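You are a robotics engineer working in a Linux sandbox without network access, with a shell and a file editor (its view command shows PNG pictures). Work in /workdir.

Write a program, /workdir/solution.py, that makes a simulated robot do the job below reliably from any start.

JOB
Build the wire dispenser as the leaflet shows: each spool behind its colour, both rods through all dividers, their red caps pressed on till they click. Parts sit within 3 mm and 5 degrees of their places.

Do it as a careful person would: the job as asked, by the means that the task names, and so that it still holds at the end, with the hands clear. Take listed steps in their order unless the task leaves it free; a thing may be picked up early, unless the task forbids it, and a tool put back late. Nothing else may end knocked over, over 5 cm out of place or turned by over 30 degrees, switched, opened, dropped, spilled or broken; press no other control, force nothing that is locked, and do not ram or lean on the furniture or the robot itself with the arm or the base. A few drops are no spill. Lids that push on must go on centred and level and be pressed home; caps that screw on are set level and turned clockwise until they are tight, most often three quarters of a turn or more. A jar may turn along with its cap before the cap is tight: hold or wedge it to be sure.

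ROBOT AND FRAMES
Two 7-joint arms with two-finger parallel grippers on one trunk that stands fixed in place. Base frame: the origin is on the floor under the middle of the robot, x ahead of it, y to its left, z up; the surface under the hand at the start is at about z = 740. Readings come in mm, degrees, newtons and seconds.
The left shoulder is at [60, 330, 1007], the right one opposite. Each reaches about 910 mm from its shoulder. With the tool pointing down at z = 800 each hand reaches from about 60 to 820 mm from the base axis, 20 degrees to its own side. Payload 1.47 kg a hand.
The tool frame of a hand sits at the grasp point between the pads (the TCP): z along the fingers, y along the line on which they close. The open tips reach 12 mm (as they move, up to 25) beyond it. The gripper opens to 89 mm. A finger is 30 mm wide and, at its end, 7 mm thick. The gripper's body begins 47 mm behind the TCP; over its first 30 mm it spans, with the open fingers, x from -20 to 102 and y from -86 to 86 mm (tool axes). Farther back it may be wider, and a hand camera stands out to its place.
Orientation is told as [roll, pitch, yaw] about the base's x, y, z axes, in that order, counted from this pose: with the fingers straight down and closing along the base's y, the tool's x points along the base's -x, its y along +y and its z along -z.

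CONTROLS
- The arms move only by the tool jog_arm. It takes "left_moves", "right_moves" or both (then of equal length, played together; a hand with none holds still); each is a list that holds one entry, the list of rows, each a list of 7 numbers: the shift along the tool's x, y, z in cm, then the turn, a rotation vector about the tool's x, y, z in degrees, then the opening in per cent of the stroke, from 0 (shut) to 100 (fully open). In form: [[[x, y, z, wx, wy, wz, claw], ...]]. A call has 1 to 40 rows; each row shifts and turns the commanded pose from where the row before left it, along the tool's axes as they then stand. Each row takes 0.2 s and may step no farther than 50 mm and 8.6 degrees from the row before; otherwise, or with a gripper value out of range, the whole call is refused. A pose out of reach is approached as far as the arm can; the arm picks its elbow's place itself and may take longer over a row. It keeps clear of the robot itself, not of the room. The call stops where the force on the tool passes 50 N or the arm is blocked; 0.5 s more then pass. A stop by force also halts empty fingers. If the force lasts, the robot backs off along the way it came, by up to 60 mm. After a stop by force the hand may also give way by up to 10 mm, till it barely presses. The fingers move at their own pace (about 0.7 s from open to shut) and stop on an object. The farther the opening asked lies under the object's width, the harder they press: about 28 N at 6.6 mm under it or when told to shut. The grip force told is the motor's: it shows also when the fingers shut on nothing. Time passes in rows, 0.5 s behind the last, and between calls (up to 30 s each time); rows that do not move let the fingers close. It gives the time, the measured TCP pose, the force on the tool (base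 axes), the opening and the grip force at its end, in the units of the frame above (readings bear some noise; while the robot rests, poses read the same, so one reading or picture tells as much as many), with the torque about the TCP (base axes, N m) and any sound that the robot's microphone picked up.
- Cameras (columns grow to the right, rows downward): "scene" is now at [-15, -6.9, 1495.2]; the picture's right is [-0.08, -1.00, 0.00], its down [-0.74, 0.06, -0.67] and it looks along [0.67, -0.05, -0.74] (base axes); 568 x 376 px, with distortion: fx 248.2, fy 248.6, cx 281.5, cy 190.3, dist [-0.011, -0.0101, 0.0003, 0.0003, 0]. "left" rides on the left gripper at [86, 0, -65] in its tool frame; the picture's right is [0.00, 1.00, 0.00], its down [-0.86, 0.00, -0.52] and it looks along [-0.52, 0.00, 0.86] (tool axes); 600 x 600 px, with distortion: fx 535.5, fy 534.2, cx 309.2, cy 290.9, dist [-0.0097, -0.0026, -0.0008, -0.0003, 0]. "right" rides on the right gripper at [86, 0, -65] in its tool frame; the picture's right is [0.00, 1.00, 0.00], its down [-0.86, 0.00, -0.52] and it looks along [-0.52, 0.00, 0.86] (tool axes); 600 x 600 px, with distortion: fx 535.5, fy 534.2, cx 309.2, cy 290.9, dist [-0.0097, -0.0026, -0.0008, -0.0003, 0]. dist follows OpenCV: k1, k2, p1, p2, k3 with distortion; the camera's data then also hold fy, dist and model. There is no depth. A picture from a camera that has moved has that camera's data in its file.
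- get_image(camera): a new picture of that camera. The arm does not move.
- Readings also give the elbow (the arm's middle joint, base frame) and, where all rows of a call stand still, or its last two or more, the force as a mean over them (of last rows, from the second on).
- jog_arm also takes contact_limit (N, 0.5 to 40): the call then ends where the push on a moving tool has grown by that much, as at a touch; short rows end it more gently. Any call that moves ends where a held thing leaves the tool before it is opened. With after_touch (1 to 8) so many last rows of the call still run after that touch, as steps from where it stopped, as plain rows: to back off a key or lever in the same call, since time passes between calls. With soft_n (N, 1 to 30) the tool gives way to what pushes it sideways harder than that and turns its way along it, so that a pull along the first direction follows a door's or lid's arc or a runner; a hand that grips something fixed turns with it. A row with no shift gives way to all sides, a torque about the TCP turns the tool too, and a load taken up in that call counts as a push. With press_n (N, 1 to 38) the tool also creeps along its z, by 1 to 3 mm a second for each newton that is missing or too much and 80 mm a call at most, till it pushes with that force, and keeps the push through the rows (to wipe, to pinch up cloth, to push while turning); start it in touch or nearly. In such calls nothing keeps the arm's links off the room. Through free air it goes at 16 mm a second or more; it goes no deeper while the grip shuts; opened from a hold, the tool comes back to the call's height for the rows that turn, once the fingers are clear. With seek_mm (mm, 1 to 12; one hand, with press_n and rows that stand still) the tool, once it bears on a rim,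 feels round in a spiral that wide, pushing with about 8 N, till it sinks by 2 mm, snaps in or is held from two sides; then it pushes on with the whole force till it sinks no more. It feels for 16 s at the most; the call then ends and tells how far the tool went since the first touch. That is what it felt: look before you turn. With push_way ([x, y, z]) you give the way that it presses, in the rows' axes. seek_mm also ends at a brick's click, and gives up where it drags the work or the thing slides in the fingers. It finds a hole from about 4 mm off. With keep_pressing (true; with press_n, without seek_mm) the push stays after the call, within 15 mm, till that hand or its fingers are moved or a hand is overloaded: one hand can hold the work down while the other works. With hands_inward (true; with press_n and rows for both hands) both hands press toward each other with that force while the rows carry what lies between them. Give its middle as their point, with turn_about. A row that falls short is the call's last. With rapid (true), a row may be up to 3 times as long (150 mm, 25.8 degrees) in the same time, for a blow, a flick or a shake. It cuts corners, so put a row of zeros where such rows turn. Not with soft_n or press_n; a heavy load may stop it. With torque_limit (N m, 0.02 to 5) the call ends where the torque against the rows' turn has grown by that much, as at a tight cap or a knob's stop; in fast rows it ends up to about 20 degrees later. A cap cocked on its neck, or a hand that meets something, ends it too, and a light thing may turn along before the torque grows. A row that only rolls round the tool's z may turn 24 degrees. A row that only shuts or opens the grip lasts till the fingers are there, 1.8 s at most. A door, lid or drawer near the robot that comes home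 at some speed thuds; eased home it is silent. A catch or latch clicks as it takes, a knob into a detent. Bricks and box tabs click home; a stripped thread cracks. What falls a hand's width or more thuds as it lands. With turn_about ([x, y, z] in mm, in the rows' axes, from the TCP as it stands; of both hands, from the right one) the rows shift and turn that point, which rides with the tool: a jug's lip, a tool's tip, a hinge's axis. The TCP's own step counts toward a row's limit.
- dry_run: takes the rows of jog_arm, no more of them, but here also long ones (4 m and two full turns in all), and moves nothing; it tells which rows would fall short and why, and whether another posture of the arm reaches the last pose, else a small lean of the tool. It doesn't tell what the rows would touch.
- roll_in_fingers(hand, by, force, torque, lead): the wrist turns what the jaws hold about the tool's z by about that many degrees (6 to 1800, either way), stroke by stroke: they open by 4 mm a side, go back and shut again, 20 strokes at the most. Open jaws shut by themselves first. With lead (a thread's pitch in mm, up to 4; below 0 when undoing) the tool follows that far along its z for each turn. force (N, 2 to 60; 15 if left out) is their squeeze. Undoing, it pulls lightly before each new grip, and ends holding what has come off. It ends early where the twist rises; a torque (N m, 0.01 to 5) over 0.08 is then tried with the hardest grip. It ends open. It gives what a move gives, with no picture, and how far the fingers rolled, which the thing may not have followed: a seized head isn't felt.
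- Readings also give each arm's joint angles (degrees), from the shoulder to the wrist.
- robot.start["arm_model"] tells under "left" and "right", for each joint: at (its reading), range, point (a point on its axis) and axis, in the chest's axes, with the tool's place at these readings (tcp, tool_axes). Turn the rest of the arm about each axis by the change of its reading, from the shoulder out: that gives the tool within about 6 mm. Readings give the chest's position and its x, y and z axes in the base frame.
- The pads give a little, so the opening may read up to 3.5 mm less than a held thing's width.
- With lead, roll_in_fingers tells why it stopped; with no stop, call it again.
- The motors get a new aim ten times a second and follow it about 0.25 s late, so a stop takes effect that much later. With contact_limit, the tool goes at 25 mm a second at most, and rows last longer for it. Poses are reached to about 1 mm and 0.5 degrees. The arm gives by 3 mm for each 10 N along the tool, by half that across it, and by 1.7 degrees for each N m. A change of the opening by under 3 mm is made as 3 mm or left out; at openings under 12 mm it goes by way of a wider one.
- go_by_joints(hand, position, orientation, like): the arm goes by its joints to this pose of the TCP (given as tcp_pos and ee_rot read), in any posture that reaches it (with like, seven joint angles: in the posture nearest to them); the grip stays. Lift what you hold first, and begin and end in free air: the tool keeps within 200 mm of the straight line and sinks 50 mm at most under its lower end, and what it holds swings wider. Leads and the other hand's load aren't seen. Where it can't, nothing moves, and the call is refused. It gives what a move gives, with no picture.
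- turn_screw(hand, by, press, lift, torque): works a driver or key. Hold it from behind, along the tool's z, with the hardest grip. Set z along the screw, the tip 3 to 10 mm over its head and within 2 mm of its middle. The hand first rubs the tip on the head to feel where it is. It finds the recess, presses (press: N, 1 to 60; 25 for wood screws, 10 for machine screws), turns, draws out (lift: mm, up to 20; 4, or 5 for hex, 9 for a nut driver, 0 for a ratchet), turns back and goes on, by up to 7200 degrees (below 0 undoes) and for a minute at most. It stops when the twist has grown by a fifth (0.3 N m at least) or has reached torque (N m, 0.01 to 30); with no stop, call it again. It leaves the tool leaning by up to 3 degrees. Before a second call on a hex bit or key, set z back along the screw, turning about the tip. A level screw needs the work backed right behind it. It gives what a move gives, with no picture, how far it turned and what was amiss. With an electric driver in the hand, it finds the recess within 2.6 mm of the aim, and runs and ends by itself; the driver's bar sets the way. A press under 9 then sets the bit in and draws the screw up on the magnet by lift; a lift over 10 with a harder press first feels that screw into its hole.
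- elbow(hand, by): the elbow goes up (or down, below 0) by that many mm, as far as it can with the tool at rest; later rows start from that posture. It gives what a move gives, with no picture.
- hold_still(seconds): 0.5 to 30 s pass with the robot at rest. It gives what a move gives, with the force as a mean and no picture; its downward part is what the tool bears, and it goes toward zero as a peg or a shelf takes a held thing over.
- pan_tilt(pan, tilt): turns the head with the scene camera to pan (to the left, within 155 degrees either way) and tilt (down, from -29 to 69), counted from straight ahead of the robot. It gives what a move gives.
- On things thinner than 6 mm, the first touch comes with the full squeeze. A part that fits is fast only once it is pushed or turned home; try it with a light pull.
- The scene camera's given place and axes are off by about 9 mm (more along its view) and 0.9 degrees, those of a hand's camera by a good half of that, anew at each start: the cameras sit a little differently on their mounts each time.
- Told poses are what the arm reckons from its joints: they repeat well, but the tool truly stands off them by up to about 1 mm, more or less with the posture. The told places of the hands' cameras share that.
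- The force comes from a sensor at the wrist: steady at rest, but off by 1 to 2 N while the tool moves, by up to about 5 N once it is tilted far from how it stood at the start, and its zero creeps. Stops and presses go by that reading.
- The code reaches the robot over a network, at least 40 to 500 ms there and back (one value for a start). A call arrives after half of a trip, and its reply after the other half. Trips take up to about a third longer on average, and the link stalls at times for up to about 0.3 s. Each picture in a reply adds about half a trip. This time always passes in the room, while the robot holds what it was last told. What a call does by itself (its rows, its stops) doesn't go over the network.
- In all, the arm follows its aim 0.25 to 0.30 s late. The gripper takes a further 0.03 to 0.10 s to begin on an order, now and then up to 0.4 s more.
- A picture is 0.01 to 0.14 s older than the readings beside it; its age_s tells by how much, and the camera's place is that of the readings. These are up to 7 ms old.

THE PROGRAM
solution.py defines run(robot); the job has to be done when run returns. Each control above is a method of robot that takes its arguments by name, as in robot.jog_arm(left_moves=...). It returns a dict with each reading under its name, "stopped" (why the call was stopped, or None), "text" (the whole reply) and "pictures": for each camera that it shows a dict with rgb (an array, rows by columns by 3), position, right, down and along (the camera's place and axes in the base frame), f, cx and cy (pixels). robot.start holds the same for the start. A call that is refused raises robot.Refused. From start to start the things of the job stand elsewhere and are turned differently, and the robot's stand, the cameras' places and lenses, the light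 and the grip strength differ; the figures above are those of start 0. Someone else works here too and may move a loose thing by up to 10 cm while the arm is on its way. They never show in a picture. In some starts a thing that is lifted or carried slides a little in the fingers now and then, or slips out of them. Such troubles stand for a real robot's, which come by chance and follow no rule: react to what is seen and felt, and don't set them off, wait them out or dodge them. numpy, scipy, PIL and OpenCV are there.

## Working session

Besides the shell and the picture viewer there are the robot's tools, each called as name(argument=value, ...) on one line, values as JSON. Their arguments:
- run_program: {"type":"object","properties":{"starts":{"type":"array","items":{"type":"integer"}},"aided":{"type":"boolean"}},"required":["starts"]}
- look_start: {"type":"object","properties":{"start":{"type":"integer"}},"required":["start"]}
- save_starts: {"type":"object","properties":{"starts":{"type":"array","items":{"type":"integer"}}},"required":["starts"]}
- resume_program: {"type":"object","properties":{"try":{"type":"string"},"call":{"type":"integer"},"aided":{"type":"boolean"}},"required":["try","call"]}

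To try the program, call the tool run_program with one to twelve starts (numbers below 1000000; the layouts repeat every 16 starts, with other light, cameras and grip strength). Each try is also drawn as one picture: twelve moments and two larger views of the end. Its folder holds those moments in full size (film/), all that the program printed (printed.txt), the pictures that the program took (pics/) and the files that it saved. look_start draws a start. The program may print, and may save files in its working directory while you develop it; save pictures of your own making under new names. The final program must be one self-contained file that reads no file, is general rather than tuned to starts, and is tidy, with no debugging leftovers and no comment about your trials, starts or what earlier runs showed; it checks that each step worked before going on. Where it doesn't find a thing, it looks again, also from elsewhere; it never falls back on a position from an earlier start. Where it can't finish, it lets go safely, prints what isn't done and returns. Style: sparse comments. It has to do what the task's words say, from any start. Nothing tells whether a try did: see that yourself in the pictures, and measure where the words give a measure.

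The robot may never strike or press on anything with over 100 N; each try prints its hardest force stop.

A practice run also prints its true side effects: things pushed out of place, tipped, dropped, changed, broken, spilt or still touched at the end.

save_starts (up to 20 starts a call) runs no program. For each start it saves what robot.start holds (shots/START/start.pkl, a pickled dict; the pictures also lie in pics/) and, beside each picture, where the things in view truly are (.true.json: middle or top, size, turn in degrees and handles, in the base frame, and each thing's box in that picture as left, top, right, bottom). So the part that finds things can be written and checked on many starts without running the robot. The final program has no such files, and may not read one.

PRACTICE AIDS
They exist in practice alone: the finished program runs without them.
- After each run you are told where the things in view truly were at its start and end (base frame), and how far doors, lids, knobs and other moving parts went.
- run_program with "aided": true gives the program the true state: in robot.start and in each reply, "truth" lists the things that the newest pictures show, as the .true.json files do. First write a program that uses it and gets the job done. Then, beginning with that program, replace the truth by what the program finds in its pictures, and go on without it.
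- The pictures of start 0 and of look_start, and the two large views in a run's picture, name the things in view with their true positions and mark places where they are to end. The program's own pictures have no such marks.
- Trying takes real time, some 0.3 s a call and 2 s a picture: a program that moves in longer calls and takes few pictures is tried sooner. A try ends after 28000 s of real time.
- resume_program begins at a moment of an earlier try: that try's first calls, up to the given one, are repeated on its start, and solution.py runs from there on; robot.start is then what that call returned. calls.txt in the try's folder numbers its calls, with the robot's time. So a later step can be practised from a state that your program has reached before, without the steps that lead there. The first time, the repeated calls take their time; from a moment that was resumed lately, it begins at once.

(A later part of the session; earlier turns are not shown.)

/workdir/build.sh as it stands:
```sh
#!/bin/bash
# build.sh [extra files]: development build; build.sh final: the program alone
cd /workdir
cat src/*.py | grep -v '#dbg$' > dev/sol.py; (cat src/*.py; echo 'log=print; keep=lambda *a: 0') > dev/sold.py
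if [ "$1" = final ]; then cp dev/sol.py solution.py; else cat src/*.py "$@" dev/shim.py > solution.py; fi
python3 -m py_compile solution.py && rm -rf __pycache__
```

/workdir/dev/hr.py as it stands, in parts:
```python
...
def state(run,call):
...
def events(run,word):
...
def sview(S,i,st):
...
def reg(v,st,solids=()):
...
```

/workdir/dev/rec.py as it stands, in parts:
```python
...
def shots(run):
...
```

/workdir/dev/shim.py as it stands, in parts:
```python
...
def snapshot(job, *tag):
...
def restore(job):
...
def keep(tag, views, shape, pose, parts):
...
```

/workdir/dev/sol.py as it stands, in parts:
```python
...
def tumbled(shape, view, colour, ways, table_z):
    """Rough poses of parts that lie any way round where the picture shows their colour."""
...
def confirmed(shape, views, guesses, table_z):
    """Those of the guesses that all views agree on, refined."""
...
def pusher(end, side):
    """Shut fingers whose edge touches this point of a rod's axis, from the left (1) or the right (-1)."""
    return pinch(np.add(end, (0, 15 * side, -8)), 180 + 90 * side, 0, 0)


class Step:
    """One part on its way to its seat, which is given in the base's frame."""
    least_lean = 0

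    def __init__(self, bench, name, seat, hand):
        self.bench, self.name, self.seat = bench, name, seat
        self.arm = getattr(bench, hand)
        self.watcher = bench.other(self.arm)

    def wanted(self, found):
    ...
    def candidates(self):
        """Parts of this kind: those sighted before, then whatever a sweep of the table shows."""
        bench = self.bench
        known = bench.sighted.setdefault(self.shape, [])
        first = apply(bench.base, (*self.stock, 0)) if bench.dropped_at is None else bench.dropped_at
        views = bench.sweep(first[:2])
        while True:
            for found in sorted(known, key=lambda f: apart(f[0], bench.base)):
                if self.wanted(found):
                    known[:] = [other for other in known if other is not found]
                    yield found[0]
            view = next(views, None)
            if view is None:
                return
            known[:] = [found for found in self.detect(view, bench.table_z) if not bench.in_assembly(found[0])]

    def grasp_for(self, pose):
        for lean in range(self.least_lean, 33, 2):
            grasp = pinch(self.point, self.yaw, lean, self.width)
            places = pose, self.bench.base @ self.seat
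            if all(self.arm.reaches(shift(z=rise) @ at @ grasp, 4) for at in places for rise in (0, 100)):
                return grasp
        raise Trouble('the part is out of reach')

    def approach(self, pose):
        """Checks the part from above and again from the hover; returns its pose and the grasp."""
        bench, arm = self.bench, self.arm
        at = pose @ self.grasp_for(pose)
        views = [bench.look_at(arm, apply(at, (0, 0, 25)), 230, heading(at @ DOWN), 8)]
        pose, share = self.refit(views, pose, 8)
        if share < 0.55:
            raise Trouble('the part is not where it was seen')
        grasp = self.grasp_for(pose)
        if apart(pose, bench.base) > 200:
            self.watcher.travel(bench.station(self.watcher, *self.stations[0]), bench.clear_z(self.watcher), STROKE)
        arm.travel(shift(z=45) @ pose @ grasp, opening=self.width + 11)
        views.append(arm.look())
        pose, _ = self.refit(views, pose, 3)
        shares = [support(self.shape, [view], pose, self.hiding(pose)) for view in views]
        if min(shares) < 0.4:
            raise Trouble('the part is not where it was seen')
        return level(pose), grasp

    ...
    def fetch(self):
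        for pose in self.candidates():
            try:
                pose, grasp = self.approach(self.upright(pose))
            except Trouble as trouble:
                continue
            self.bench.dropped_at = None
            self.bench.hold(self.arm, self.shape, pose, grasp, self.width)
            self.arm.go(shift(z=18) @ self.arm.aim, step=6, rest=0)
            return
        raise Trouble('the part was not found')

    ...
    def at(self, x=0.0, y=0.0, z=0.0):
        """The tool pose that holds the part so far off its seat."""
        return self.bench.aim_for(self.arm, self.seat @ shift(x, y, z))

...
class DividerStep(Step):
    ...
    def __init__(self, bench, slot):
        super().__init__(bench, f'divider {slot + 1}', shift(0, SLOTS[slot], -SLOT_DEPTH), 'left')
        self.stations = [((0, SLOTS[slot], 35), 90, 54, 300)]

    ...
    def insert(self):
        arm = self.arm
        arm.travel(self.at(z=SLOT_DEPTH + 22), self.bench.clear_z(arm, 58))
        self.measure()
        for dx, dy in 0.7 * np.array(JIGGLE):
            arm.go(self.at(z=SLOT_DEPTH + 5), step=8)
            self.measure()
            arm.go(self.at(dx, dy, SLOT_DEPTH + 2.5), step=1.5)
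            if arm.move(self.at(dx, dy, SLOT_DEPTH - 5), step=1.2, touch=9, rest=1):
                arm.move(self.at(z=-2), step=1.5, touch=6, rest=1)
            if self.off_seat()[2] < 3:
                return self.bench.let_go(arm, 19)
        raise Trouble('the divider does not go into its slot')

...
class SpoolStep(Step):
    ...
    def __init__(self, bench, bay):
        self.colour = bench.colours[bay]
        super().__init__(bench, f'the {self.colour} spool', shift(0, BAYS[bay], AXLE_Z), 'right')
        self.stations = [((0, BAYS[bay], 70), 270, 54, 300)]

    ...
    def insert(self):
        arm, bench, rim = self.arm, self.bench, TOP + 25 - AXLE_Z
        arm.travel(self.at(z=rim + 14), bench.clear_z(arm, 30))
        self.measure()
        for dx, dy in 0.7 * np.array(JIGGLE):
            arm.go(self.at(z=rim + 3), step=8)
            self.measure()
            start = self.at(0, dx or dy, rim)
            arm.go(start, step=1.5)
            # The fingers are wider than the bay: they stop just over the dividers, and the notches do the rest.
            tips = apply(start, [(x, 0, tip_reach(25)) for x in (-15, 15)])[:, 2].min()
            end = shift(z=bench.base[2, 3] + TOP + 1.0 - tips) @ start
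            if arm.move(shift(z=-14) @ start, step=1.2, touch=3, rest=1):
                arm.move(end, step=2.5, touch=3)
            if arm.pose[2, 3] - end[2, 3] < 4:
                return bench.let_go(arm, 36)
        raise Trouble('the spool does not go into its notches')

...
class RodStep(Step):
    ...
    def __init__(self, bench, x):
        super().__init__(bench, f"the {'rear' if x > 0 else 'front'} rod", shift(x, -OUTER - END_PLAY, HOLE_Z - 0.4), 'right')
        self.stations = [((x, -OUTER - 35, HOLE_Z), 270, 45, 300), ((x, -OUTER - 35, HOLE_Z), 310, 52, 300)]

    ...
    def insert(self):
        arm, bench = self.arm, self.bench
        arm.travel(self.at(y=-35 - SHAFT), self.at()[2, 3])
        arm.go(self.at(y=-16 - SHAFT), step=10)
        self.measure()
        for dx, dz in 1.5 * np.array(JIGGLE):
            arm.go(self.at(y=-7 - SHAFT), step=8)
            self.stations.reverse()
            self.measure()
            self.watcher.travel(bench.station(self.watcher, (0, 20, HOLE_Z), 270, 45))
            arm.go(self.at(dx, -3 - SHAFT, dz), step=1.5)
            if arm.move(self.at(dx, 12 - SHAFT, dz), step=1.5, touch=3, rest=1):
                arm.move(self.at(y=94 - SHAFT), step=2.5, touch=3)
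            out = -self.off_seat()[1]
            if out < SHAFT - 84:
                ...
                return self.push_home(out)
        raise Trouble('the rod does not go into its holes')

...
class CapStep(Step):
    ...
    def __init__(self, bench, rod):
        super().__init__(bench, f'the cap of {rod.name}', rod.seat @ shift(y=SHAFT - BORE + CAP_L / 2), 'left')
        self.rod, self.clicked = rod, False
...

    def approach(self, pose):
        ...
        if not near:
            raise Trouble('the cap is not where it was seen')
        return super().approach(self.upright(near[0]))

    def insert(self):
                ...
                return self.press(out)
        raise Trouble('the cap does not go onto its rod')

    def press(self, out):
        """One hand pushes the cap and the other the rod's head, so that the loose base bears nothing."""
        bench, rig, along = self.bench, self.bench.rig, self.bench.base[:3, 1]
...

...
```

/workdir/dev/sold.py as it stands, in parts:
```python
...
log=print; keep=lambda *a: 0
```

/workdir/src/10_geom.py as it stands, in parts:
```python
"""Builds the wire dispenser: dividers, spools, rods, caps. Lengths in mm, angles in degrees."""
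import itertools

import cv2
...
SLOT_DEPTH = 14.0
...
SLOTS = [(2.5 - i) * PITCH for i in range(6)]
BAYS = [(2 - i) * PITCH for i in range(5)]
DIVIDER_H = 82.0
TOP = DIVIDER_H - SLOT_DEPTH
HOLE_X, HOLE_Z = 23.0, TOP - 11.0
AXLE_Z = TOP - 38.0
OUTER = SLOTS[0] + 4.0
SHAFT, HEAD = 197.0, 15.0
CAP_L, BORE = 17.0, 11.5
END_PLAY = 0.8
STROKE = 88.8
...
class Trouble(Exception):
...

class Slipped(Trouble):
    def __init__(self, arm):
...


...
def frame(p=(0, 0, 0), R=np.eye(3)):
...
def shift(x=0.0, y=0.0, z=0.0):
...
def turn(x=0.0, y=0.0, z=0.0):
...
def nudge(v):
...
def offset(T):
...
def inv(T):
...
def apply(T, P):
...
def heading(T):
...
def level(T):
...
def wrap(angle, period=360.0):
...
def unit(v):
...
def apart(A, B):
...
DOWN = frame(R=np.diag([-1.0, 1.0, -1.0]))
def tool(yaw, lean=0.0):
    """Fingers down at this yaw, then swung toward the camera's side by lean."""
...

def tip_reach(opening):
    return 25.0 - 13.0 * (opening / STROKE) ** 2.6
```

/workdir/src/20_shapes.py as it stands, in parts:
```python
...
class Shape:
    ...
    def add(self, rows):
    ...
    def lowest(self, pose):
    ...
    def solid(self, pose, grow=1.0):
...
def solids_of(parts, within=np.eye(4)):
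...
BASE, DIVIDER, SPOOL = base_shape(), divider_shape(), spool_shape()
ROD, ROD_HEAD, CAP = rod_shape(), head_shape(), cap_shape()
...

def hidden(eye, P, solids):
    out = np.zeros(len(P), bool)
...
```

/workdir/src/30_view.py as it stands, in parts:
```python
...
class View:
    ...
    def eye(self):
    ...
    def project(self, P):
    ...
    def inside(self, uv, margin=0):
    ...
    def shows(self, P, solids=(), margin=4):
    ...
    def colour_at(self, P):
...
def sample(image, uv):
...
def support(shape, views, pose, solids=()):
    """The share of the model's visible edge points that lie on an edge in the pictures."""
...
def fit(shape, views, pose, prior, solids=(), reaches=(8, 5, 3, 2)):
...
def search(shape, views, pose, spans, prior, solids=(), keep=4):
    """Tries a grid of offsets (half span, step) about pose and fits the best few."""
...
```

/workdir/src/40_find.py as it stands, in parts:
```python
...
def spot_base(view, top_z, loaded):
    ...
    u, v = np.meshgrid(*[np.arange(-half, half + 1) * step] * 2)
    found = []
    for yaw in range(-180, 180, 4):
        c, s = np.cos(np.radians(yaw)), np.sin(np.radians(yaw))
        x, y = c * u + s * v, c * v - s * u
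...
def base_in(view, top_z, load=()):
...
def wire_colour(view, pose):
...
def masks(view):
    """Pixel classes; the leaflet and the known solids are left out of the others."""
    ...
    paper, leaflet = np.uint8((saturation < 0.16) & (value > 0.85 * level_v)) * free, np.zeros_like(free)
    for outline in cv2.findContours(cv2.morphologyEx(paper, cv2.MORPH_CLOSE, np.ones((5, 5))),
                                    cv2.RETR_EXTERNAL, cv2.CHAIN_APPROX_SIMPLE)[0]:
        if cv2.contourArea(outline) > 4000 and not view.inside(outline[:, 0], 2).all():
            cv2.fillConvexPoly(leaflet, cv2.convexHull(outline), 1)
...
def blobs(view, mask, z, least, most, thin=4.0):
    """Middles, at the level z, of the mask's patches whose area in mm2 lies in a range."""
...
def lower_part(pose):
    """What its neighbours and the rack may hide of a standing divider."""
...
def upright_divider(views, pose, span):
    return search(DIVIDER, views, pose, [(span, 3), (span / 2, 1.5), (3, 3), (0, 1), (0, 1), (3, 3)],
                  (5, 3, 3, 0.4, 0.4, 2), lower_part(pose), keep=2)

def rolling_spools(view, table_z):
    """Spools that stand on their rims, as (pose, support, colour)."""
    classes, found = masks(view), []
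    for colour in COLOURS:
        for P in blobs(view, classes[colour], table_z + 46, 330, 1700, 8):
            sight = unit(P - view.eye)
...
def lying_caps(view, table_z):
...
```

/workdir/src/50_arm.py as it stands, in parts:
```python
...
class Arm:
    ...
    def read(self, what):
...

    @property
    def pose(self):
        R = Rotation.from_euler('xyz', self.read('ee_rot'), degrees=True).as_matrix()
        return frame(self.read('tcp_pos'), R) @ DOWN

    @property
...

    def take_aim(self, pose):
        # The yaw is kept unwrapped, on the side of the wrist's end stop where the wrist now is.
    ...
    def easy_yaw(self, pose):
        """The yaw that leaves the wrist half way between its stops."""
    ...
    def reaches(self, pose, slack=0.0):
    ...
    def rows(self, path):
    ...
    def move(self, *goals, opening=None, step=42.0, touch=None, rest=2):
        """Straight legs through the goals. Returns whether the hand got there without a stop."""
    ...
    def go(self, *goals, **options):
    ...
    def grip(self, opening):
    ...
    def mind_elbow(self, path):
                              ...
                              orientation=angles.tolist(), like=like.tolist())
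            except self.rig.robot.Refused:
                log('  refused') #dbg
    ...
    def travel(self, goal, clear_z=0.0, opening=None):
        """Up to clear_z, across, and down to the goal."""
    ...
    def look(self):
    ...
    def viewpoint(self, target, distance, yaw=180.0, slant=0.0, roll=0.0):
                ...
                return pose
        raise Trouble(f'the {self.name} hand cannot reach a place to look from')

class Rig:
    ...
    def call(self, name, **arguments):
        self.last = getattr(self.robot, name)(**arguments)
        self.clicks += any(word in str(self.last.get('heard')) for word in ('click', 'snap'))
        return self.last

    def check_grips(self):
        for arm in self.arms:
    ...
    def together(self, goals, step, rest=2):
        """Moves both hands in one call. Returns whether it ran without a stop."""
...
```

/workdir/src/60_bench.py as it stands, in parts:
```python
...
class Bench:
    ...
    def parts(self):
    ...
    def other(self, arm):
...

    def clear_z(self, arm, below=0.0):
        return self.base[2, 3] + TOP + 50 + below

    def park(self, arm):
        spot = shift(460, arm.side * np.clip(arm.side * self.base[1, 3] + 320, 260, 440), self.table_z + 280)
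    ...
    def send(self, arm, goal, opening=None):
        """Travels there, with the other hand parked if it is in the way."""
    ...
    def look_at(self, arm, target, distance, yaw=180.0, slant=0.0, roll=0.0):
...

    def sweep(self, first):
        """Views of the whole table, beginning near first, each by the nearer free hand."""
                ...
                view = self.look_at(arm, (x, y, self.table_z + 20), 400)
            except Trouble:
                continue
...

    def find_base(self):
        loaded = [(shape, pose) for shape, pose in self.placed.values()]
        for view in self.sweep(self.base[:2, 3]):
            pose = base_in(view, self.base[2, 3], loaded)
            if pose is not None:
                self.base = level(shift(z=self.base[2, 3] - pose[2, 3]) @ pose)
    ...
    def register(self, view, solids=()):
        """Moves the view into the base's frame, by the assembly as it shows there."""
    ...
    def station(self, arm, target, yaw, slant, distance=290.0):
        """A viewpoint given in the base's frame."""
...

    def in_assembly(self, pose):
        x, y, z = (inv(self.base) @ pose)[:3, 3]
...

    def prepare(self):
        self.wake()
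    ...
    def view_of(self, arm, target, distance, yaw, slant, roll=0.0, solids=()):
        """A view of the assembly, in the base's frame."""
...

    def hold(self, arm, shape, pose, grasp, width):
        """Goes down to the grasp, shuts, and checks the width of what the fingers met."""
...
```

```bash
cd /workdir && python3 - <<'P'
def sub(f, a, b, n=1):
    s=open(f).read()
    assert s.count(a)>=1, (f,a)
    assert n==0 or s.count(a)==n, (f,a,s.count(a))
    open(f,'w').write(s.replace(a,b))
f='src/40_find.py'
sub(f,'''    for outline in cv2.findContours(cv2.morphologyEx(paper, cv2.MORPH_CLOSE, np.ones((5, 5))),
                                    cv2.RETR_EXTERNAL, cv2.CHAIN_APPROX_SIMPLE)[0]:
''','''    paper = cv2.morphologyEx(cv2.morphologyEx(paper, cv2.MORPH_CLOSE, np.ones((5, 5))), cv2.MORPH_OPEN, np.ones((5, 5)))
    for outline in cv2.findContours(paper, cv2.RETR_EXTERNAL, cv2.CHAIN_APPROX_SIMPLE)[0]:
''')
sub(f,'''    found = []
    for P in blobs(view, masks(view)['grey'], table_z + 20, 110, 520, 10):
''','''    classes, found = masks(view), []
    for P in (P for name in ('grey', 'black') for P in blobs(view, classes[name], table_z + 20, 90, 520, 9)):
''')
sub(f,'''    return search(DIVIDER, views, pose, [(span, 3), (span / 2, 1.5), (3, 3), (0, 1), (0, 1), (3, 3)],
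                  (5, 3, 3, 0.4, 0.4, 2), lower_part(pose), keep=2)''','''    return search(DIVIDER, views, pose, [(span, 3), (span / 2, 1.5), (3 * len(views), 3), (0, 1), (0, 1), (3, 3)],
                  (5, 3, 3, 0.4, 0.4, 2), lower_part(pose), keep=2)''')
f='src/10_geom.py'
sub(f,'''def tip_reach(opening):
    return 25.0 - 13.0 * (opening / STROKE) ** 2.6
''','''def tip_reach(opening):
    return 25.0 - 13.0 * (opening / STROKE) ** 2.6


def pinch(point, yaw, lean, opening):
    """The tool pose that puts the fingertips at this point."""
    return shift(*point) @ tool(yaw, lean) @ shift(z=-tip_reach(opening))


def off_vertical(axis):
    return np.degrees(np.arccos(np.clip(axis[2], -1, 1)))
''')
f='src/20_shapes.py'
sub(f,'''def hidden(eye''','''def hand_points(opening):
    """Points all through a hand, its camera and its wrist, in the tool's frame."""
    o, tip, points = opening / 2, tip_reach(opening), []
    for lo, hi, gap in (((-15, o, tip - 14), (15, o + 7, tip), 7), ((-16, o + 2, -45), (16, o + 22, tip - 18), 9),
                        ((-20, 0, -80), (20, 86, -47), 10), ((20, 0, -100), (102, 36, -47), 10),
                        ((-42, 0, -330), (42, 42, -100), 21)):
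        points += itertools.product(*(np.linspace(a, b, int((b - a) / gap) + 2) for a, b in zip(lo, hi)))
    return np.vstack([points, np.multiply(points, (1, -1, 1))])


def within(P, solids, grow):
    out = np.zeros(len(P), bool)
    for pose, lo, hi in solids:
        Q = apply(inv(pose), P)
        out |= ((Q > lo - grow) & (Q < hi + grow)).all(1)
    return out


def hidden(eye''')
f='src/50_arm.py'
sub(f,'''            except self.rig.robot.Refused:''','''            except Trouble:''')
sub(f,'''        self.last = getattr(self.robot, name)(**arguments)
''','''        try:
            self.last = getattr(self.robot, name)(**arguments)
        except self.robot.Refused as refusal:
            raise Trouble(f'{name} was refused') from refusal
''')
sub(f,'''    def take_aim(self, pose):''','''    @property
    def load(self):
        return self.pose @ self.held

    def take_aim(self, pose):''')
s=open('src/60_bench.py').read()
a=s.index('    def clear_z('); b=s.index('    def park(')
s=s[:a]+'''    def clear_z(self, arm):
        """The height at which the hand and its load pass over everything."""
        hang = arm.pose[2, 3] - arm.shape.lowest(arm.load) if arm.shape else 0
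        return self.base[2, 3] + TOP + 25 + max(hang, 25)

'''+s[b:]
a=s.index('    def sweep('); b=s.index('    def find_base(')
s=s[:a]+'''    def free_hand(self, y):
        arm = self.left if y > -30 else self.right
        return self.other(arm) if arm.shape else arm

    def spots(self, first):
        """Places from which the whole table shows, beginning with first."""
        grid = [(x, y) for x in (660, 430) for y in self.base[1, 3] + np.arange(-390, 391, 195)]
        return [(x, y, self.table_z + 20) for x, y in [first[:2], *sorted(grid, key=lambda s: np.hypot(*(s - first[:2])))]]

    def sweep(self, first):
        for spot in self.spots(first):
            with contextlib.suppress(OutOfReach):
                yield self.look_at(self.free_hand(spot[1]), spot, 400)

'''+s[b:]
s=s.replace('''        loaded = [(shape, pose) for shape, pose in self.placed.values()]
        for view in self.sweep(self.base[:2, 3]):
            pose = base_in(view, self.base[2, 3], loaded)
''','''        for view in self.sweep(self.base[:3, 3]):
            pose = base_in(view, self.base[2, 3], self.parts[1:])
''')
a=s.index('    def in_assembly('); b=s.index('    def prepare(')
s=s[:a]+'''    def in_assembly(self, point):
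        x, y, _ = apply(inv(self.base), point)
        return abs(x) < 66 and abs(y) < 116

'''+s[b:]
a=s.index('    def hold(')
s=s[:a]+'''    def watch(self, watcher, station):
        goal = self.station(watcher, *station)
        if apart(watcher.aim, goal) > 12:
            watcher.travel(goal, self.clear_z(watcher), STROKE)
        return watcher.look()

    def hold(self, arm, shape, pose, grasp, width):
        """Feels its way to the grasp, shuts, and checks the width of what the fingers met."""
        start, goal, opening = arm.aim, pose @ grasp, arm.claw
        if not arm.move(goal, step=2.5, touch=4):
            if apart(arm.pose, goal) > 3.5:
                arm.go(start, step=10)
                raise Trouble('the fingers met something on the way down')
            arm.go(arm.aim @ shift(z=-1.2))
        arm.grip(0.0)
        if not width - 4 < arm.opening < width + 2:
            arm.grip(opening)
            arm.go(start, step=10)
            raise Trouble('the fingers did not close on the part')
        arm.shape, arm.held, arm.width = shape, inv(arm.pose) @ pose, arm.opening

    def let_go(self, arm, back=45.0):
        self.dropped_at = apply(arm.load, arm.shape.middle)
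        arm.shape = arm.held = None
        arm.grip(min(arm.width + 11, STROKE))
        arm.go(arm.aim @ shift(z=-back), step=12)

    def measure(self, arm, stations, spans, prior, own):
        """Finds how the part sits in the hand, relative to the base."""
        views = [self.watch(self.other(arm), station) for station in stations] + [arm.look() for _ in range(own)]
        views = [self.register(view, arm.shape.solid(arm.load, 4)) for view in views]
        guess, solids = inv(self.base) @ arm.load, solids_of(self.parts)
        pose, share = search(arm.shape, views, guess, spans, prior, solids, 2)
        log('   held', offset(inv(guess) @ pose), 'at', offset(pose), [round(support(arm.shape, [v], pose, solids), 2) for v in views]) #dbg
        keep('measure', views, arm.shape, pose, self.parts) #dbg
        if share < 0.5:
            raise Trouble('the held part is not where it should be')
        arm.held = inv(arm.pose) @ self.base @ pose
'''
open('src/60_bench.py','w').write(s)
sub('src/10_geom.py','import itertools\n','import collections\nimport contextlib\nimport itertools\n')
sub('src/10_geom.py','''class Slipped(''','''class OutOfReach(Trouble):
    pass


class Slipped(''')
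sub('src/50_arm.py',"raise Trouble(f'the {self.name} hand cannot reach","raise OutOfReach(f'the {self.name} hand cannot reach")
P
cat > src/65_rescue.py <<'P'


# ---------------------------------------------------------------- parts that have fallen

# A way to take a fallen part: the grasp in the part's frame, and how the part is then set on the table.
Hold = collections.namedtuple('Hold', 'grasp width rest cost')


def divider_holds():
    upright, flat = np.eye(4), shift(z=4) @ turn(x=90) @ shift(z=-DIVIDER_H / 2)
    for yaw, lean, ahead in itertools.product((0, 90, 180, 270), (-20, -10, 0, 15, 30, 42), (-12, 0, 14)):
        width, stands = 84 if yaw % 180 else DIVIDER_H, yaw == 90 and lean < 0
        tips = apply(turn(z=yaw), (-ahead, 0, 0.8 + 15 * abs(np.sin(np.radians(lean)))))
        yield Hold(inv(flat) @ pinch(tips, yaw, lean, width - 2), width, upright if stands else flat,
                   abs(lean) / 8 + (0 if stands else 12) + (ahead != 14 * stands))
    for lean in range(-15, 80, 15):
        yield Hold(pinch(DIVIDER.middle, 180, lean, 8) @ shift(z=-24), 8, upright, abs(lean) / 30)


def spool_holds():
    for lean, y in ((72, -3), (72, 2), (60, -2), (45, -2), (25, -2), (0, 0)):
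        yield Hold(pinch((0, y, 0 if lean > 30 else -6), 90, lean, 50), 50, shift(z=25), 2 + (y > 0))
    for z in (11, 16):
        yield Hold(pinch((0, 0, z), 180, 0, 25), 25, shift(z=25), z / 10)


def rod_holds():
    for y, z, lean in itertools.product((85, 50, 25, 125), (-6, -3), (0, 15)):
        yield Hold(pinch((0, y, z), 270, lean, 6), 6, shift(z=8), abs(y - 85) / 30 + z / 3 + 2)


def cap_holds():
    for lean, point in ((65, (0, -1, 7)), (45, (0, -1, 3.5)), (25, (0, 0, -0.5)), (0, (0, 0, -4))):
        yield Hold(pinch(point, 90, lean, 16), 16, shift(z=8), 0)


class Rescue:
    """Looks for a step's part however it lies, and sets it up on a free place if it cannot be taken there."""

    def __init__(self, step):
        self.step, self.bench, self.shape = step, step.bench, step.shape
        self.views, self.parts, self.failed = [], [], []

    def middle(self, pose):
        return apply(pose, self.shape.middle)

    def finds(self, spots):
        for spot in spots:
            self.views, self.parts = [], []
            with contextlib.suppress(OutOfReach):
                for pose in sorted(self.survey(spot, 380), key=self.handy):
                    pose = pose if self.handy(pose) else self.set_right(pose)
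                    if pose is not None:
                        yield pose

    def remember(self, view):
        view.solids += BASE.solid(self.bench.base, 3)
        classes = masks(view)
        del view.solids[-1]
        self.views.append((view, np.float32(classes['table']), np.float32(classes['leaflet'])))

    def survey(self, spot, distance):
        """The loose parts of this kind around the spot, the nearest first."""
        bench, step, arm = self.bench, self.step, self.bench.free_hand(spot[1])
        views = [bench.look_at(arm, spot, distance, 180, slant, roll) for slant, roll in ((0, 0), (-12, 26), (-12, -26))]
        for view in views:
            self.remember(view)
            view.solids += solids_of(bench.parts[1:], bench.base)
        guesses = [found[0] for found in step.detect(views[0], bench.table_z)]
        guesses += tumbled(self.shape, views[0], step.colour_class, step.attitudes, bench.table_z)
        poses = [pose for pose in confirmed(self.shape, views, guesses, bench.table_z) if not step.is_placed(pose)]
        self.parts = poses + [old for old in self.parts if np.linalg.norm(self.middle(old) - spot) > 70
                              and all(np.linalg.norm(self.middle(old) - self.middle(new)) > 15 for new in poses)]
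        log('  survey', [(self.middle(p).round(1).tolist(), round(off_vertical(p[:3, 1])), self.handy(p)) for p in poses]) #dbg
        for p in poses[:3]: keep('survey', views, self.shape, p, []) #dbg
        return sorted(poses, key=lambda pose: np.linalg.norm(self.middle(pose) - spot))

    def crowding(self, P, part):
        """A cost for putting something at the points P; endless where that is sure to hit a thing."""
        bench, height = self.bench, P[:, 2] - self.bench.table_z
        solids = solids_of(bench.parts, bench.base) + solids_of([(self.shape, p) for p in self.parts if p is not part])
        if height.min() < -1 or within(P, solids, -2).any():
            return np.inf
        # The leaflet leans back from where its foot shows on the table.
        foot, low = P - height[:, None] * (0.3, 0, 1), P[height < 16.5]
        cost, bare = min(6, within(P, solids, 7).sum() / 10), np.zeros(len(low), bool)
        for view, table, leaflet in self.views:
            bare |= view.inside(view.project(low)) & (sample(table, view.project(low)) > 0.9)
        on_leaflet = [sum(view.inside(view.project(Q)) * (2 * sample(leaflet, view.project(Q)) - 1) for view, _, leaflet in self.views) > 0
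                      for Q in (foot, foot + (12, 0, 0))]
        return np.inf if on_leaflet[0].any() else cost + 3 * on_leaflet[1].any() + min(20, 2 * np.sum(~bare))

    def handy(self, pose):
        """Whether the step can take the part as it lies."""
        step = self.step
        if not step.lies_well(pose) or self.bench.in_assembly(self.middle(pose)):
            return False
        try:
            goal = step.upright(pose) @ step.grasp_for(step.upright(pose))
        except OutOfReach:
            return False
        return self.crowding(apply(shift(z=4) @ goal, hand_points(step.width + 11)), pose) < np.inf

    def set_right(self, pose):
        """Takes the part and sets it down until it is handy. Returns its pose then, or None."""
        for _ in range(8):
            spot = self.middle(pose)
            pose = next(iter(self.survey(spot, 280)), None)
            if pose is None or np.linalg.norm(self.middle(pose) - spot) > 110:
                return None
            if self.handy(pose):
                return pose
            cost, arm, pose, hold = min(self.options(pose), key=lambda o: o[0], default=(np.inf, None, None, None))
            if cost == np.inf:
                log('  no hold') #dbg
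                return None
            log('  hold', round(cost, 1), arm.name, hold.width, hold.cost, offset(pose @ hold.grasp @ DOWN)) #dbg
            self.look_for_room(arm)
            if self.take(arm, pose, hold):
                pose = self.set_down(arm, hold.rest)
        return None

    def options(self, part):
        for pose, hold in itertools.product(self.step.twins(part), self.step.holds):
            goal = pose @ hold.grasp
            tilt = off_vertical(-goal[:3, 2])
            if tilt > 50 or any(np.linalg.norm(offset(inv(goal) @ other)) < 16 for other in self.failed):
                continue
            hand = hand_points(min(hold.width + 9, STROKE))
            cost = hold.cost + tilt / 12 + self.crowding(apply(goal, np.vstack([hand, hand[::7] - (0, 0, 45)])), part)
            for arm in self.bench.rig.arms:
                if arm.reaches(goal, 4) and arm.reaches(shift(z=120) @ goal, 4):
                    twist = abs(wrap(heading(goal @ DOWN) - arm.easy_yaw(goal)))
                    across = max(0, -arm.side * goal[1, 3])
                    yield cost + twist / 90 + max(0, twist - 150) / 4 + across / 40, arm, pose, hold

    def take(self, arm, pose, hold):
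        bench, goal = self.bench, pose @ hold.grasp
        try:
            bench.send(arm, shift(z=50) @ goal @ shift(z=-45), min(hold.width + 9, STROKE))
            if not arm.move(goal @ shift(z=-45), step=4, touch=4):
                raise Trouble('the hand met something on the way down')
            seen, share = fit(self.shape, [arm.look()], pose, (1.5, 1.5, 1.5, 0.5, 0.5, 0.5), (), (10, 6, 3, 2))
            log('  close', offset(inv(pose) @ seen), round(share, 2)) #dbg
            if share > 0.55:
                pose = seen
                arm.go(pose @ hold.grasp @ shift(z=-40), step=4)
            bench.hold(arm, self.shape, pose, hold.grasp, hold.width)
            if not arm.move(shift(*self.step.way_out(pose)) @ arm.aim, step=4, touch=7):
                bench.let_go(arm)
                raise Trouble('the part is caught')
            return True
        except Slipped:
            raise
        except Trouble as trouble: #dbg
            log('  !', trouble) #dbg
            self.failed.append(goal); arm.go(shift(z=50) @ arm.aim); return False #dbg
        except Trouble:
            self.failed.append(goal)
            arm.go(shift(z=50) @ arm.aim)
            return False

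    def look_for_room(self, arm):
        self.remember(self.bench.look_at(arm, (self.bench.base[0, 3] - 170, self.bench.base[1, 3], self.bench.table_z), 420))

    def set_down(self, arm, rest):
        """Sets the held part on a bare place before the base, with the fingers pointing inward."""
        bench, grasp = self.bench, inv(arm.held)
        yaw = 180 - 90 * arm.side
        rest = turn(z=yaw - heading(rest @ grasp @ DOWN)) @ rest
        rest[:2, 3] -= self.middle(rest)[:2]
        outline = apply(rest, self.shape.rows[::5, 0])
        room = np.vstack([(outline + (x, y, 0)) * (1, 1, 0) + (0, 0, 2) for x in (-25, 25) for y in (-45, 0, 45)])
        P = np.vstack([room, apply(rest @ grasp, hand_points(arm.width)) + (0, 0, 3)])
        places = [shift(bench.base[0, 3] - x, bench.base[1, 3] + arm.side * y, bench.table_z)
                  for y in (30, -30, 90, -90, 150) for x in (155, 190, 225)]
        pose = min(places, key=lambda place: self.crowding(apply(place, P), None)) @ rest
        goal = pose @ grasp
        log('  set down', offset(pose), self.crowding(apply(pose @ inv(rest), P), None)) #dbg
        above = shift(*goal[:2, 3], bench.table_z + 210) @ tool(yaw)
        bench.send(arm, above)
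        arm.travel(shift(z=50) @ goal, above[2, 3])
        if arm.move(shift(z=8) @ goal, step=5, touch=3, rest=0):
            arm.move(shift(z=-12) @ goal, step=1.2, touch=2.5)
        log('  landed', offset(inv(pose) @ arm.load)) #dbg
        arm.go(shift(z=0.5) @ arm.aim)
        bench.let_go(arm, 55)
        arm.travel(above @ shift(x=-60), above[2, 3])
        return pose
P
cat > src/70_job.py <<'P'


# ---------------------------------------------------------------- the steps of the leaflet

JIGGLE = np.array([(0, 0), (0, 0), (1, 0), (-1, 0), (0, 1), (0, -1), (1, 1), (-1, -1), (1, -1), (-1, 1)])


def pusher(end, side):
    """Shut fingers whose edge touches this point of a rod's axis, from the left (1) or the right (-1)."""
    return pinch(np.add(end, (0, 15 * side, -8)), 180 + 90 * side, 0, 0)


def along_axis(pose):
    """The same round part, spun about its axis till its x lies level."""
    return pose @ turn(y=np.degrees(np.arctan2(pose[2, 0], pose[2, 2])))


class Step:
    """One part on its way to its seat, which is given in the base's frame."""
    least_lean, roll, own_views = 0, 0, 1

    def __init__(self, bench, name, seat, hand):
        self.bench, self.name, self.seat = bench, name, seat
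        self.arm = getattr(bench, hand)
        self.watcher = bench.other(self.arm)
        self.inspections = None

    # ---- how a part may lie

    def upright(self, pose):
        pose = level(along_axis(pose))
        return pose @ turn(z=180) if abs(wrap(heading(pose) - heading(self.bench.base))) > 90 else pose

    def lies_well(self, pose):
        return abs(off_vertical(pose[:3, 1]) - 90) < 5 and self.shape.lowest(pose) < self.bench.table_z + 16

    def twins(self, pose):
        """Poses in which the part looks the same."""
        return [along_axis(pose) @ turn(y=spin) @ turn(z=flip) for spin in range(0, 360, 15) for flip in (0, 180)]

    def way_out(self, pose):
        return 0, 0, 40

    def is_placed(self, pose):
        middle = apply(inv(self.bench.base) @ pose, self.shape.middle)
        return any(shape is self.shape and np.linalg.norm(apply(seat, shape.middle) - middle) < 12
                   for shape, seat in self.bench.placed.values())

    # ---- fetching

    def wanted(self, found):
        return True

    def in_stock(self):
        """Parts of this kind: those sighted before, then whatever a sweep of the table shows."""
        bench = self.bench
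        known = bench.sighted.setdefault(self.shape, [])
        views = bench.sweep(apply(bench.base, (*self.stock, 0)))
        while True:
            for found in sorted(known, key=lambda f: apart(f[0], bench.base)):
                if self.wanted(found):
                    known[:] = [other for other in known if other is not found]
                    yield found[0]
            view = next(views, None)
            if view is None:
                return
            known[:] = [f for f in self.detect(view, bench.table_z) if not bench.in_assembly(apply(f[0], self.shape.middle))]
            log('sighted', [(offset(f[0])[[0, 1, 2, 5]].round(1).tolist(), round(f[1], 2), *f[2:]) for f in known]) #dbg

    def candidates(self):
        bench = self.bench
        if bench.dropped_at is not None:
            bench.sighted.clear()
            yield from Rescue(self).finds([(*bench.dropped_at[:2], bench.table_z + 20)])
        yield from self.in_stock()
        yield from Rescue(self).finds(bench.spots(apply(bench.base, (*self.stock, 0))))

    def grasp_for(self, pose):
        for lean in range(self.least_lean, 33, 2):
            grasp = pinch(self.point, self.yaw, lean, self.width)
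            places = pose, self.bench.base @ self.seat
            if all(self.arm.reaches(shift(z=rise) @ at @ grasp, 4) for at in places for rise in (0, 100)):
                return grasp
        raise OutOfReach('the part is out of reach')

    def approach(self, pose):
        """Checks the part from above and again from the hover; returns its pose and those two views."""
        bench, arm = self.bench, self.arm
        at = pose @ self.grasp_for(pose)
        views = [bench.look_at(arm, apply(at, (0, 0, 25)), 230, heading(at @ DOWN), 8, self.roll)]
        pose, share = self.refit(views, pose, 8)
        log('  near', offset(pose), round(share, 2)) #dbg
        if share < 0.55 or not self.recognises(views[0], pose):
            raise Trouble('the part is not where it was seen')
        arm.travel(shift(z=45) @ pose @ self.grasp_for(pose), opening=self.width + 11)
        views.append(arm.look())
        pose, _ = self.refit(views, pose, 3)
        shares = [support(self.shape, [view], pose, lower_part(pose) if self.shape is DIVIDER else []) for view in views]
        log('  hover', offset(pose), np.round(shares, 2)) #dbg
        keep('approach', views, self.shape, pose, []) #dbg
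        if min(shares) < 0.4:
            raise Trouble('the part is not where it was seen')
        return level(pose), views

    def recognises(self, view, pose):
        return True

    def fetch(self):
        for pose in self.candidates():
            try:
                pose, _ = self.approach(self.upright(pose))
                grasp = self.grasp_for(pose)
                self.arm.go(shift(z=38) @ pose @ grasp, step=6, rest=0)
                self.bench.hold(self.arm, self.shape, pose, grasp, self.width)
            except Trouble as trouble: #dbg
                log('  !', trouble); continue #dbg
            except Trouble:
                continue
            self.arm.go(shift(z=18) @ self.arm.aim, step=6, rest=0)
            return
        raise Trouble('the part was not found')

    # ---- putting in

    def at(self, x=0.0, y=0.0, z=0.0):
        """The tool pose that holds the part so far off its seat."""
        return self.bench.base @ self.seat @ shift(x, y, z) @ inv(self.arm.held)

    def off_seat(self):
        return (inv(self.bench.base @ self.seat) @ self.arm.load)[:3, 3]

    def arrive(self):
        """Brings the part to its standoff, once the other hand has seen where the base is now."""
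        bench, arm, above = self.bench, self.arm, self.at(*self.standoff)
        above[2, 3] = max(above[2, 3], bench.clear_z(arm))
        bench.send(arm, above)
        bench.register(bench.watch(self.watcher, self.stations[0]), self.shape.solid(arm.load, 4))
        arm.travel(self.at(*self.standoff))

    def withdraw(self):
        way = unit(np.array(self.standoff))
        if np.linalg.norm(np.cross(self.off_seat(), way)) < 10:
            self.arm.move(self.at(*self.standoff), step=3, touch=12)

    def measure(self):
        self.bench.measure(self.arm, self.stations, self.spans, self.prior, self.own_views)

    def seen_near_seat(self, target, angles, middle, spans, prior, shape=None):
        """The part's offset from its seat as seen from these (slant, roll), or None if it is not there."""
        bench, shape, swing = self.bench, shape or self.shape, 20 * (self.inspections % 3 - 1) * self.arm.side
        views = [bench.view_of(self.arm, apply(self.seat, target), 220, 180 + swing, slant, roll, self.shape.solid(self.seat, 3))
                 for slant, roll in angles]
        pose, share = search(shape, views, self.seat @ shift(*middle), spans, prior, solids_of(bench.parts), 3)
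        log('   seated', offset(inv(self.seat) @ pose), round(share, 2)) #dbg
        keep('seated', views, shape, pose, bench.parts) #dbg
        return offset(inv(self.seat) @ pose) if share > 0.55 else None

    def advance(self):
        """Does what is due next. Returns whether the part has been seen in its seat."""
        if not self.arm.shape:
            if self.inspections is not None:
                self.inspections += 1
                off = self.inspect()
                if off is not None:
                    return self.seated(off) or self.mend(off)
            self.fetch()
        self.inspections = 0
        self.arrive()
        self.insert()
        return False

    def mend(self, off):
        """Looks once more; if the part still sits badly, takes it out again."""
        if self.inspections > 1:
            self.bench.sighted.clear()
            if next(Rescue(self).finds([apply(self.bench.base @ self.seat, self.shape.middle)]), None) is None:
                raise Trouble('the part is stuck short of its seat')
        return False


class DividerStep(Step):
    shape, width, point, yaw, least_lean = DIVIDER, 8, (0, 0, DIVIDER_H - 17), 180, 10
    stock, standoff = (60, 290), (0, 0, SLOT_DEPTH + 24)
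    detect, refit = staticmethod(upright_dividers), staticmethod(upright_divider)
    spans, prior = [(4, 2), (0, 1), (10, 2), (0, 1), (6, 2), (0, 1)], (4, 1.5, 4, 0.5, 4, 0.7)
    colour_class, attitudes, holds = 'plywood', attitudes(range(0, 90, 17), 17, np.arange(0, 360, 7.5)), list(divider_holds())

    def __init__(self, bench, slot):
        super().__init__(bench, f'divider {slot + 1}', shift(0, SLOTS[slot], -SLOT_DEPTH), 'left')
        self.stations = [((0, SLOTS[slot], 35), 90, 54, 300)]

    def lies_well(self, pose):
        return off_vertical(pose[:3, 2]) < 6 and super().lies_well(pose)

    def twins(self, pose):
        return [pose, pose @ turn(z=180)]

    def insert(self):
        arm = self.arm
        self.measure()
        for dx, dy in 0.7 * JIGGLE:
            arm.go(self.at(z=SLOT_DEPTH + 6), step=8)
            self.measure()
            arm.go(self.at(dx, dy, SLOT_DEPTH + 2.5), step=1.5)
            log('   entry', self.off_seat()) #dbg
            if arm.move(self.at(dx, dy, SLOT_DEPTH - 5), step=1.2, touch=9, rest=1):
                arm.move(self.at(z=-2), step=1.5, touch=6, rest=1)
            log('   ended', self.off_seat()) #dbg
            if self.off_seat()[2] < 3:
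                return self.bench.let_go(arm)
        raise Trouble('the divider does not go into its slot')

    def inspect(self):
        return self.seen_near_seat((0, 0, 60), ((25, -5), (0, 28)), (0, 0, 6),
                                   [(0, 1), (1, 1), (8, 2), (2, 2), (0, 1), (0, 1)], (1, 1, 5, 2, 2, 0.5))

    def seated(self, off):
        return np.linalg.norm(off[:3]) < 2.8 and np.linalg.norm(off[3:]) < 4.5


class SpoolStep(Step):
    shape, width, point, yaw, least_lean = SPOOL, 25, (0, 0, 16), 180, 6
    stock, standoff = (60, -290), (0, 0, TOP + 42 - AXLE_Z)
    detect, refit = staticmethod(rolling_spools), staticmethod(rolling_spool)
    spans, prior = [(6, 2), (0, 1), (8, 2), (0, 1), (0, 1), (0, 1)], (4, 1.5, 4, 0.5, 0.01, 0.7)
    colour_class, attitudes, holds = 'thing', attitudes(range(0, 91, 15), 15), list(spool_holds())

    def __init__(self, bench, bay):
        self.colour = bench.colours[bay]
        super().__init__(bench, f'the {self.colour} spool', shift(0, BAYS[bay], AXLE_Z), 'right')
        self.stations = [((0, BAYS[bay], 70), 270, 54, 300)]

    def wanted(self, found):
        return found[2] == self.colour

    def recognises(self, view, pose):
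        return wire_colour(view, pose) == self.colour

    def insert(self):
        arm, bench, rim = self.arm, self.bench, TOP + 25 - AXLE_Z
        self.measure()
        for dx, dy in 0.7 * JIGGLE:
            arm.go(self.at(z=rim + 4), step=8)
            self.measure()
            start = self.at(0, dx or dy, rim)
            arm.go(start, step=1.5)
            log('   entry', self.off_seat()) #dbg
            # The fingers are wider than the bay: they stop just over the dividers, and the notches do the rest.
            tips = apply(start, [(x, 0, tip_reach(25)) for x in (-15, 15)])[:, 2].min()
            end = shift(z=bench.base[2, 3] + TOP + 1.0 - tips) @ start
            if arm.move(shift(z=-14) @ start, step=1.2, touch=3, rest=1):
                arm.move(end, step=2.5, touch=3)
            log('   ended', self.off_seat()) #dbg
            if arm.pose[2, 3] - end[2, 3] < 4:
                return bench.let_go(arm)
        raise Trouble('the spool does not go into its notches')

    def inspect(self):
        return self.seen_near_seat((0, 0, 10), ((28, 0), (-20, 0)), (0, 0, 14),
                                   [(0, 1), (1, 1), (16, 2), (0, 1), (0, 1), (0, 1)], (0.5, 1, 8, 1.5, 0.01, 1))

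    def seated(self, off):
        return off[2] < 2.8


class RodStep(Step):
    shape, width, point, yaw, roll, own_views = ROD, 6, (0, 70, -7), 90, -25, 0
    stock, standoff = (-70, -290), (0, -30 - SHAFT, 0)
    detect, refit = staticmethod(lying_rods), staticmethod(lying_rod)
    spans, prior = [(1, 1), (6, 2), (7, 1), (3, 0.75), (0, 1), (0, 1)], (2, 4, 4, 3, 0.01, 0.7)
    colour_class, attitudes, holds = 'black', [], list(rod_holds())

    def __init__(self, bench, x):
        super().__init__(bench, f"the {'rear' if x > 0 else 'front'} rod", shift(x, -OUTER - END_PLAY, HOLE_Z - 0.4), 'right')
        self.stations = [((x, -OUTER - 35, HOLE_Z), yaw, 45, 280) for yaw in (240, 305)]
        self.bias, self.left_out = 0.0, None

    def upright(self, pose):
        return level(along_axis(pose))

    def lies_well(self, pose):
        return abs(off_vertical(pose[:3, 1]) - 90) < 2.5 and not self.bench.in_assembly(apply(pose, (0, SHAFT, 0)))

    def twins(self, pose):
        return [along_axis(pose) @ turn(y=spin) for spin in (-30, -15, 0, 15, 30)]

    def way_out(self, pose):
        _, y, z = tip = apply(inv(self.bench.base) @ pose, (0, SHAFT, 0))
        threaded = abs(z - HOLE_Z) < 12 and y > -OUTER and abs(tip[0] - self.seat[0, 3]) < 8
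        return -(y + OUTER + 15) * pose[:3, 1] if threaded else super().way_out(pose)

    def insert(self):
        arm, bench = self.arm, self.bench
        for dx, dz in 1.5 * JIGGLE:
            arm.go(self.at(y=-16 - SHAFT), step=8)
            self.measure()
            self.stations.reverse()
            self.watcher.travel(bench.station(self.watcher, (0, 20, HOLE_Z), 270, 45))
            arm.go(self.at(y=-10 - SHAFT), self.at(dx, -3 - SHAFT, dz), step=1.5)
            log('   entry', self.off_seat()) #dbg
            if arm.move(self.at(dx, 12 - SHAFT, dz), step=1.5, touch=3, rest=1):
                arm.move(self.at(y=94 - SHAFT), step=2.5, touch=3)
            log('   ended', self.off_seat()) #dbg
            out = -self.off_seat()[1]
            if out < SHAFT - 84:
                bench.let_go(arm, 30)
                return self.push_home(out)
        raise Trouble('the rod does not go into its holes')

    def behind_head(self, out):
        return self.bench.base @ pusher(apply(self.seat, (0, -HEAD - self.bias - out, 0)), -1)

    def push_home(self, out):
        arm, start, along = self.arm, self.behind_head(out + 9), self.bench.base[:3, 1]
        arm.travel(shift(z=22) @ start, start[2, 3] + 35, 0.0)
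        arm.go(start, step=4, touch=4)
        if arm.move(self.behind_head(5), step=3, touch=5):
            arm.move(self.behind_head(0.5), step=1.5, touch=4)
        self.left_out = (self.behind_head(0) - arm.pose)[:3, 3] @ along
        back = shift(*(-7 * along)) @ arm.aim
        arm.go(back, shift(z=45) @ back, step=10)

    def inspect(self):
        for out in (0, 50, 100):
            off = self.seen_near_seat((0, -10 - out, 0), ((10, 0),), (0, -20 - out, 0),
                                      [(1, 1), (26, 1), (0, 1), (0, 1), (0, 1), (0, 1)], (0.7, 5, 0.7, 0.2, 0.01, 0.2), ROD_HEAD)
            if off is not None:
                return off
        return None

    def seated(self, off):
        if self.left_out is not None and abs(off[1] + self.left_out) < 3:
            self.bias += off[1] + self.left_out
        log('   bias', self.bias) #dbg
        self.left_out = None
        return abs(off[1]) < 2.8

    def mend(self, off):
        if off[1] < 0:
            self.push_home(-off[1])
            return False
        return True


class CapStep(Step):
    shape, width, point, yaw = CAP, 16, (0, 9, -3.5), 270
    stock, standoff = (-60, 270), (0, BORE + 14, 0)
    detect, refit = staticmethod(lying_caps), staticmethod(lying_cap)
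    spans, prior = [(1, 1), (5, 1), (6, 1), (6, 3), (0, 1), (0, 1)], (1.5, 3, 3, 2, 0.01, 0.7)
    colour_class, attitudes, holds = 'red', attitudes(range(0, 91, 30), 25), list(cap_holds())

    def __init__(self, bench, rod):
        super().__init__(bench, f'the cap of {rod.name}', rod.seat @ shift(y=SHAFT - BORE + CAP_L / 2), 'left')
        self.rod, self.clicked = rod, False
        self.stations = [(apply(self.seat, (0, -8, 0)), 90, 45, 300)]

    def lies_well(self, pose):
        return abs(off_vertical(pose[:3, 1]) - 90) < 12

    def approach(self, pose):
        view = self.bench.look_at(self.arm, pose[:3, 3], 190, 180, 5)
        near = [found[0] for found in lying_caps(view, self.bench.table_z) if apart(found[0], pose) < 20]
        if not near:
            raise Trouble('the cap is not where it was seen')
        pose, views = super().approach(self.upright(near[0]))
        if bore_shows(views[-1], pose):
            return super().approach(pose @ turn(z=180))
        return pose, views

    def insert(self):
        arm = self.arm
        self.measure()
        for dx, dz in 1.2 * JIGGLE:
            arm.go(self.at(y=BORE + 6), step=4)
            self.measure()
            self.back_rod()
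            arm.go(self.at(dx, BORE + 3, dz), step=1.5)
            log('   entry', self.off_seat()) #dbg
            if arm.move(self.at(dx, BORE - 5, dz), step=1.0, touch=3):
                arm.move(self.at(y=0), step=1.0, touch=3)
            out = self.off_seat()[1]
            log('   ended', self.off_seat(), arm.force, self.watcher.force) #dbg
            if out < 4.5:
                self.bench.let_go(arm, 30)
                return self.press(out)
        raise Trouble('the cap does not go onto its rod')

    def back_rod(self):
        start = self.rod.behind_head(12)
        self.watcher.travel(shift(z=22) @ start, start[2, 3] + 35, 0.0)
        self.watcher.go(start, step=4, touch=4)
        self.watcher.move(self.rod.behind_head(0), step=1.5, touch=3)

    def press(self, out):
        """One hand pushes the cap and the other the rod's head, so that the loose base bears nothing."""
        bench, rig, along = self.bench, self.bench.rig, self.bench.base[:3, 1]
        ends = [bench.base @ pusher(apply(self.seat, (0, CAP_L / 2 + out, 0)), 1), self.rod.behind_head(0)]
        start = shift(*(8 * along)) @ ends[0]
        self.arm.travel(shift(z=22) @ start, start[2, 3] + 30, 0.0)
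        self.arm.go(start, step=4, touch=4)
        self.arm.move(ends[0], step=1.5, touch=3)
        clicks = rig.clicks
        for _ in range(30):
            force = max(abs(arm.force @ along) for arm in rig.arms)
            if rig.clicks > clicks or force > 45:
                break
            drift = (self.watcher.pose[:3, 3] - ends[1][:3, 3]) @ along
            goals = []
            for arm, end in zip(rig.arms, ends):
                error = offset(inv(end) @ arm.pose) * (0, 1, 1, 1, 1, 1)
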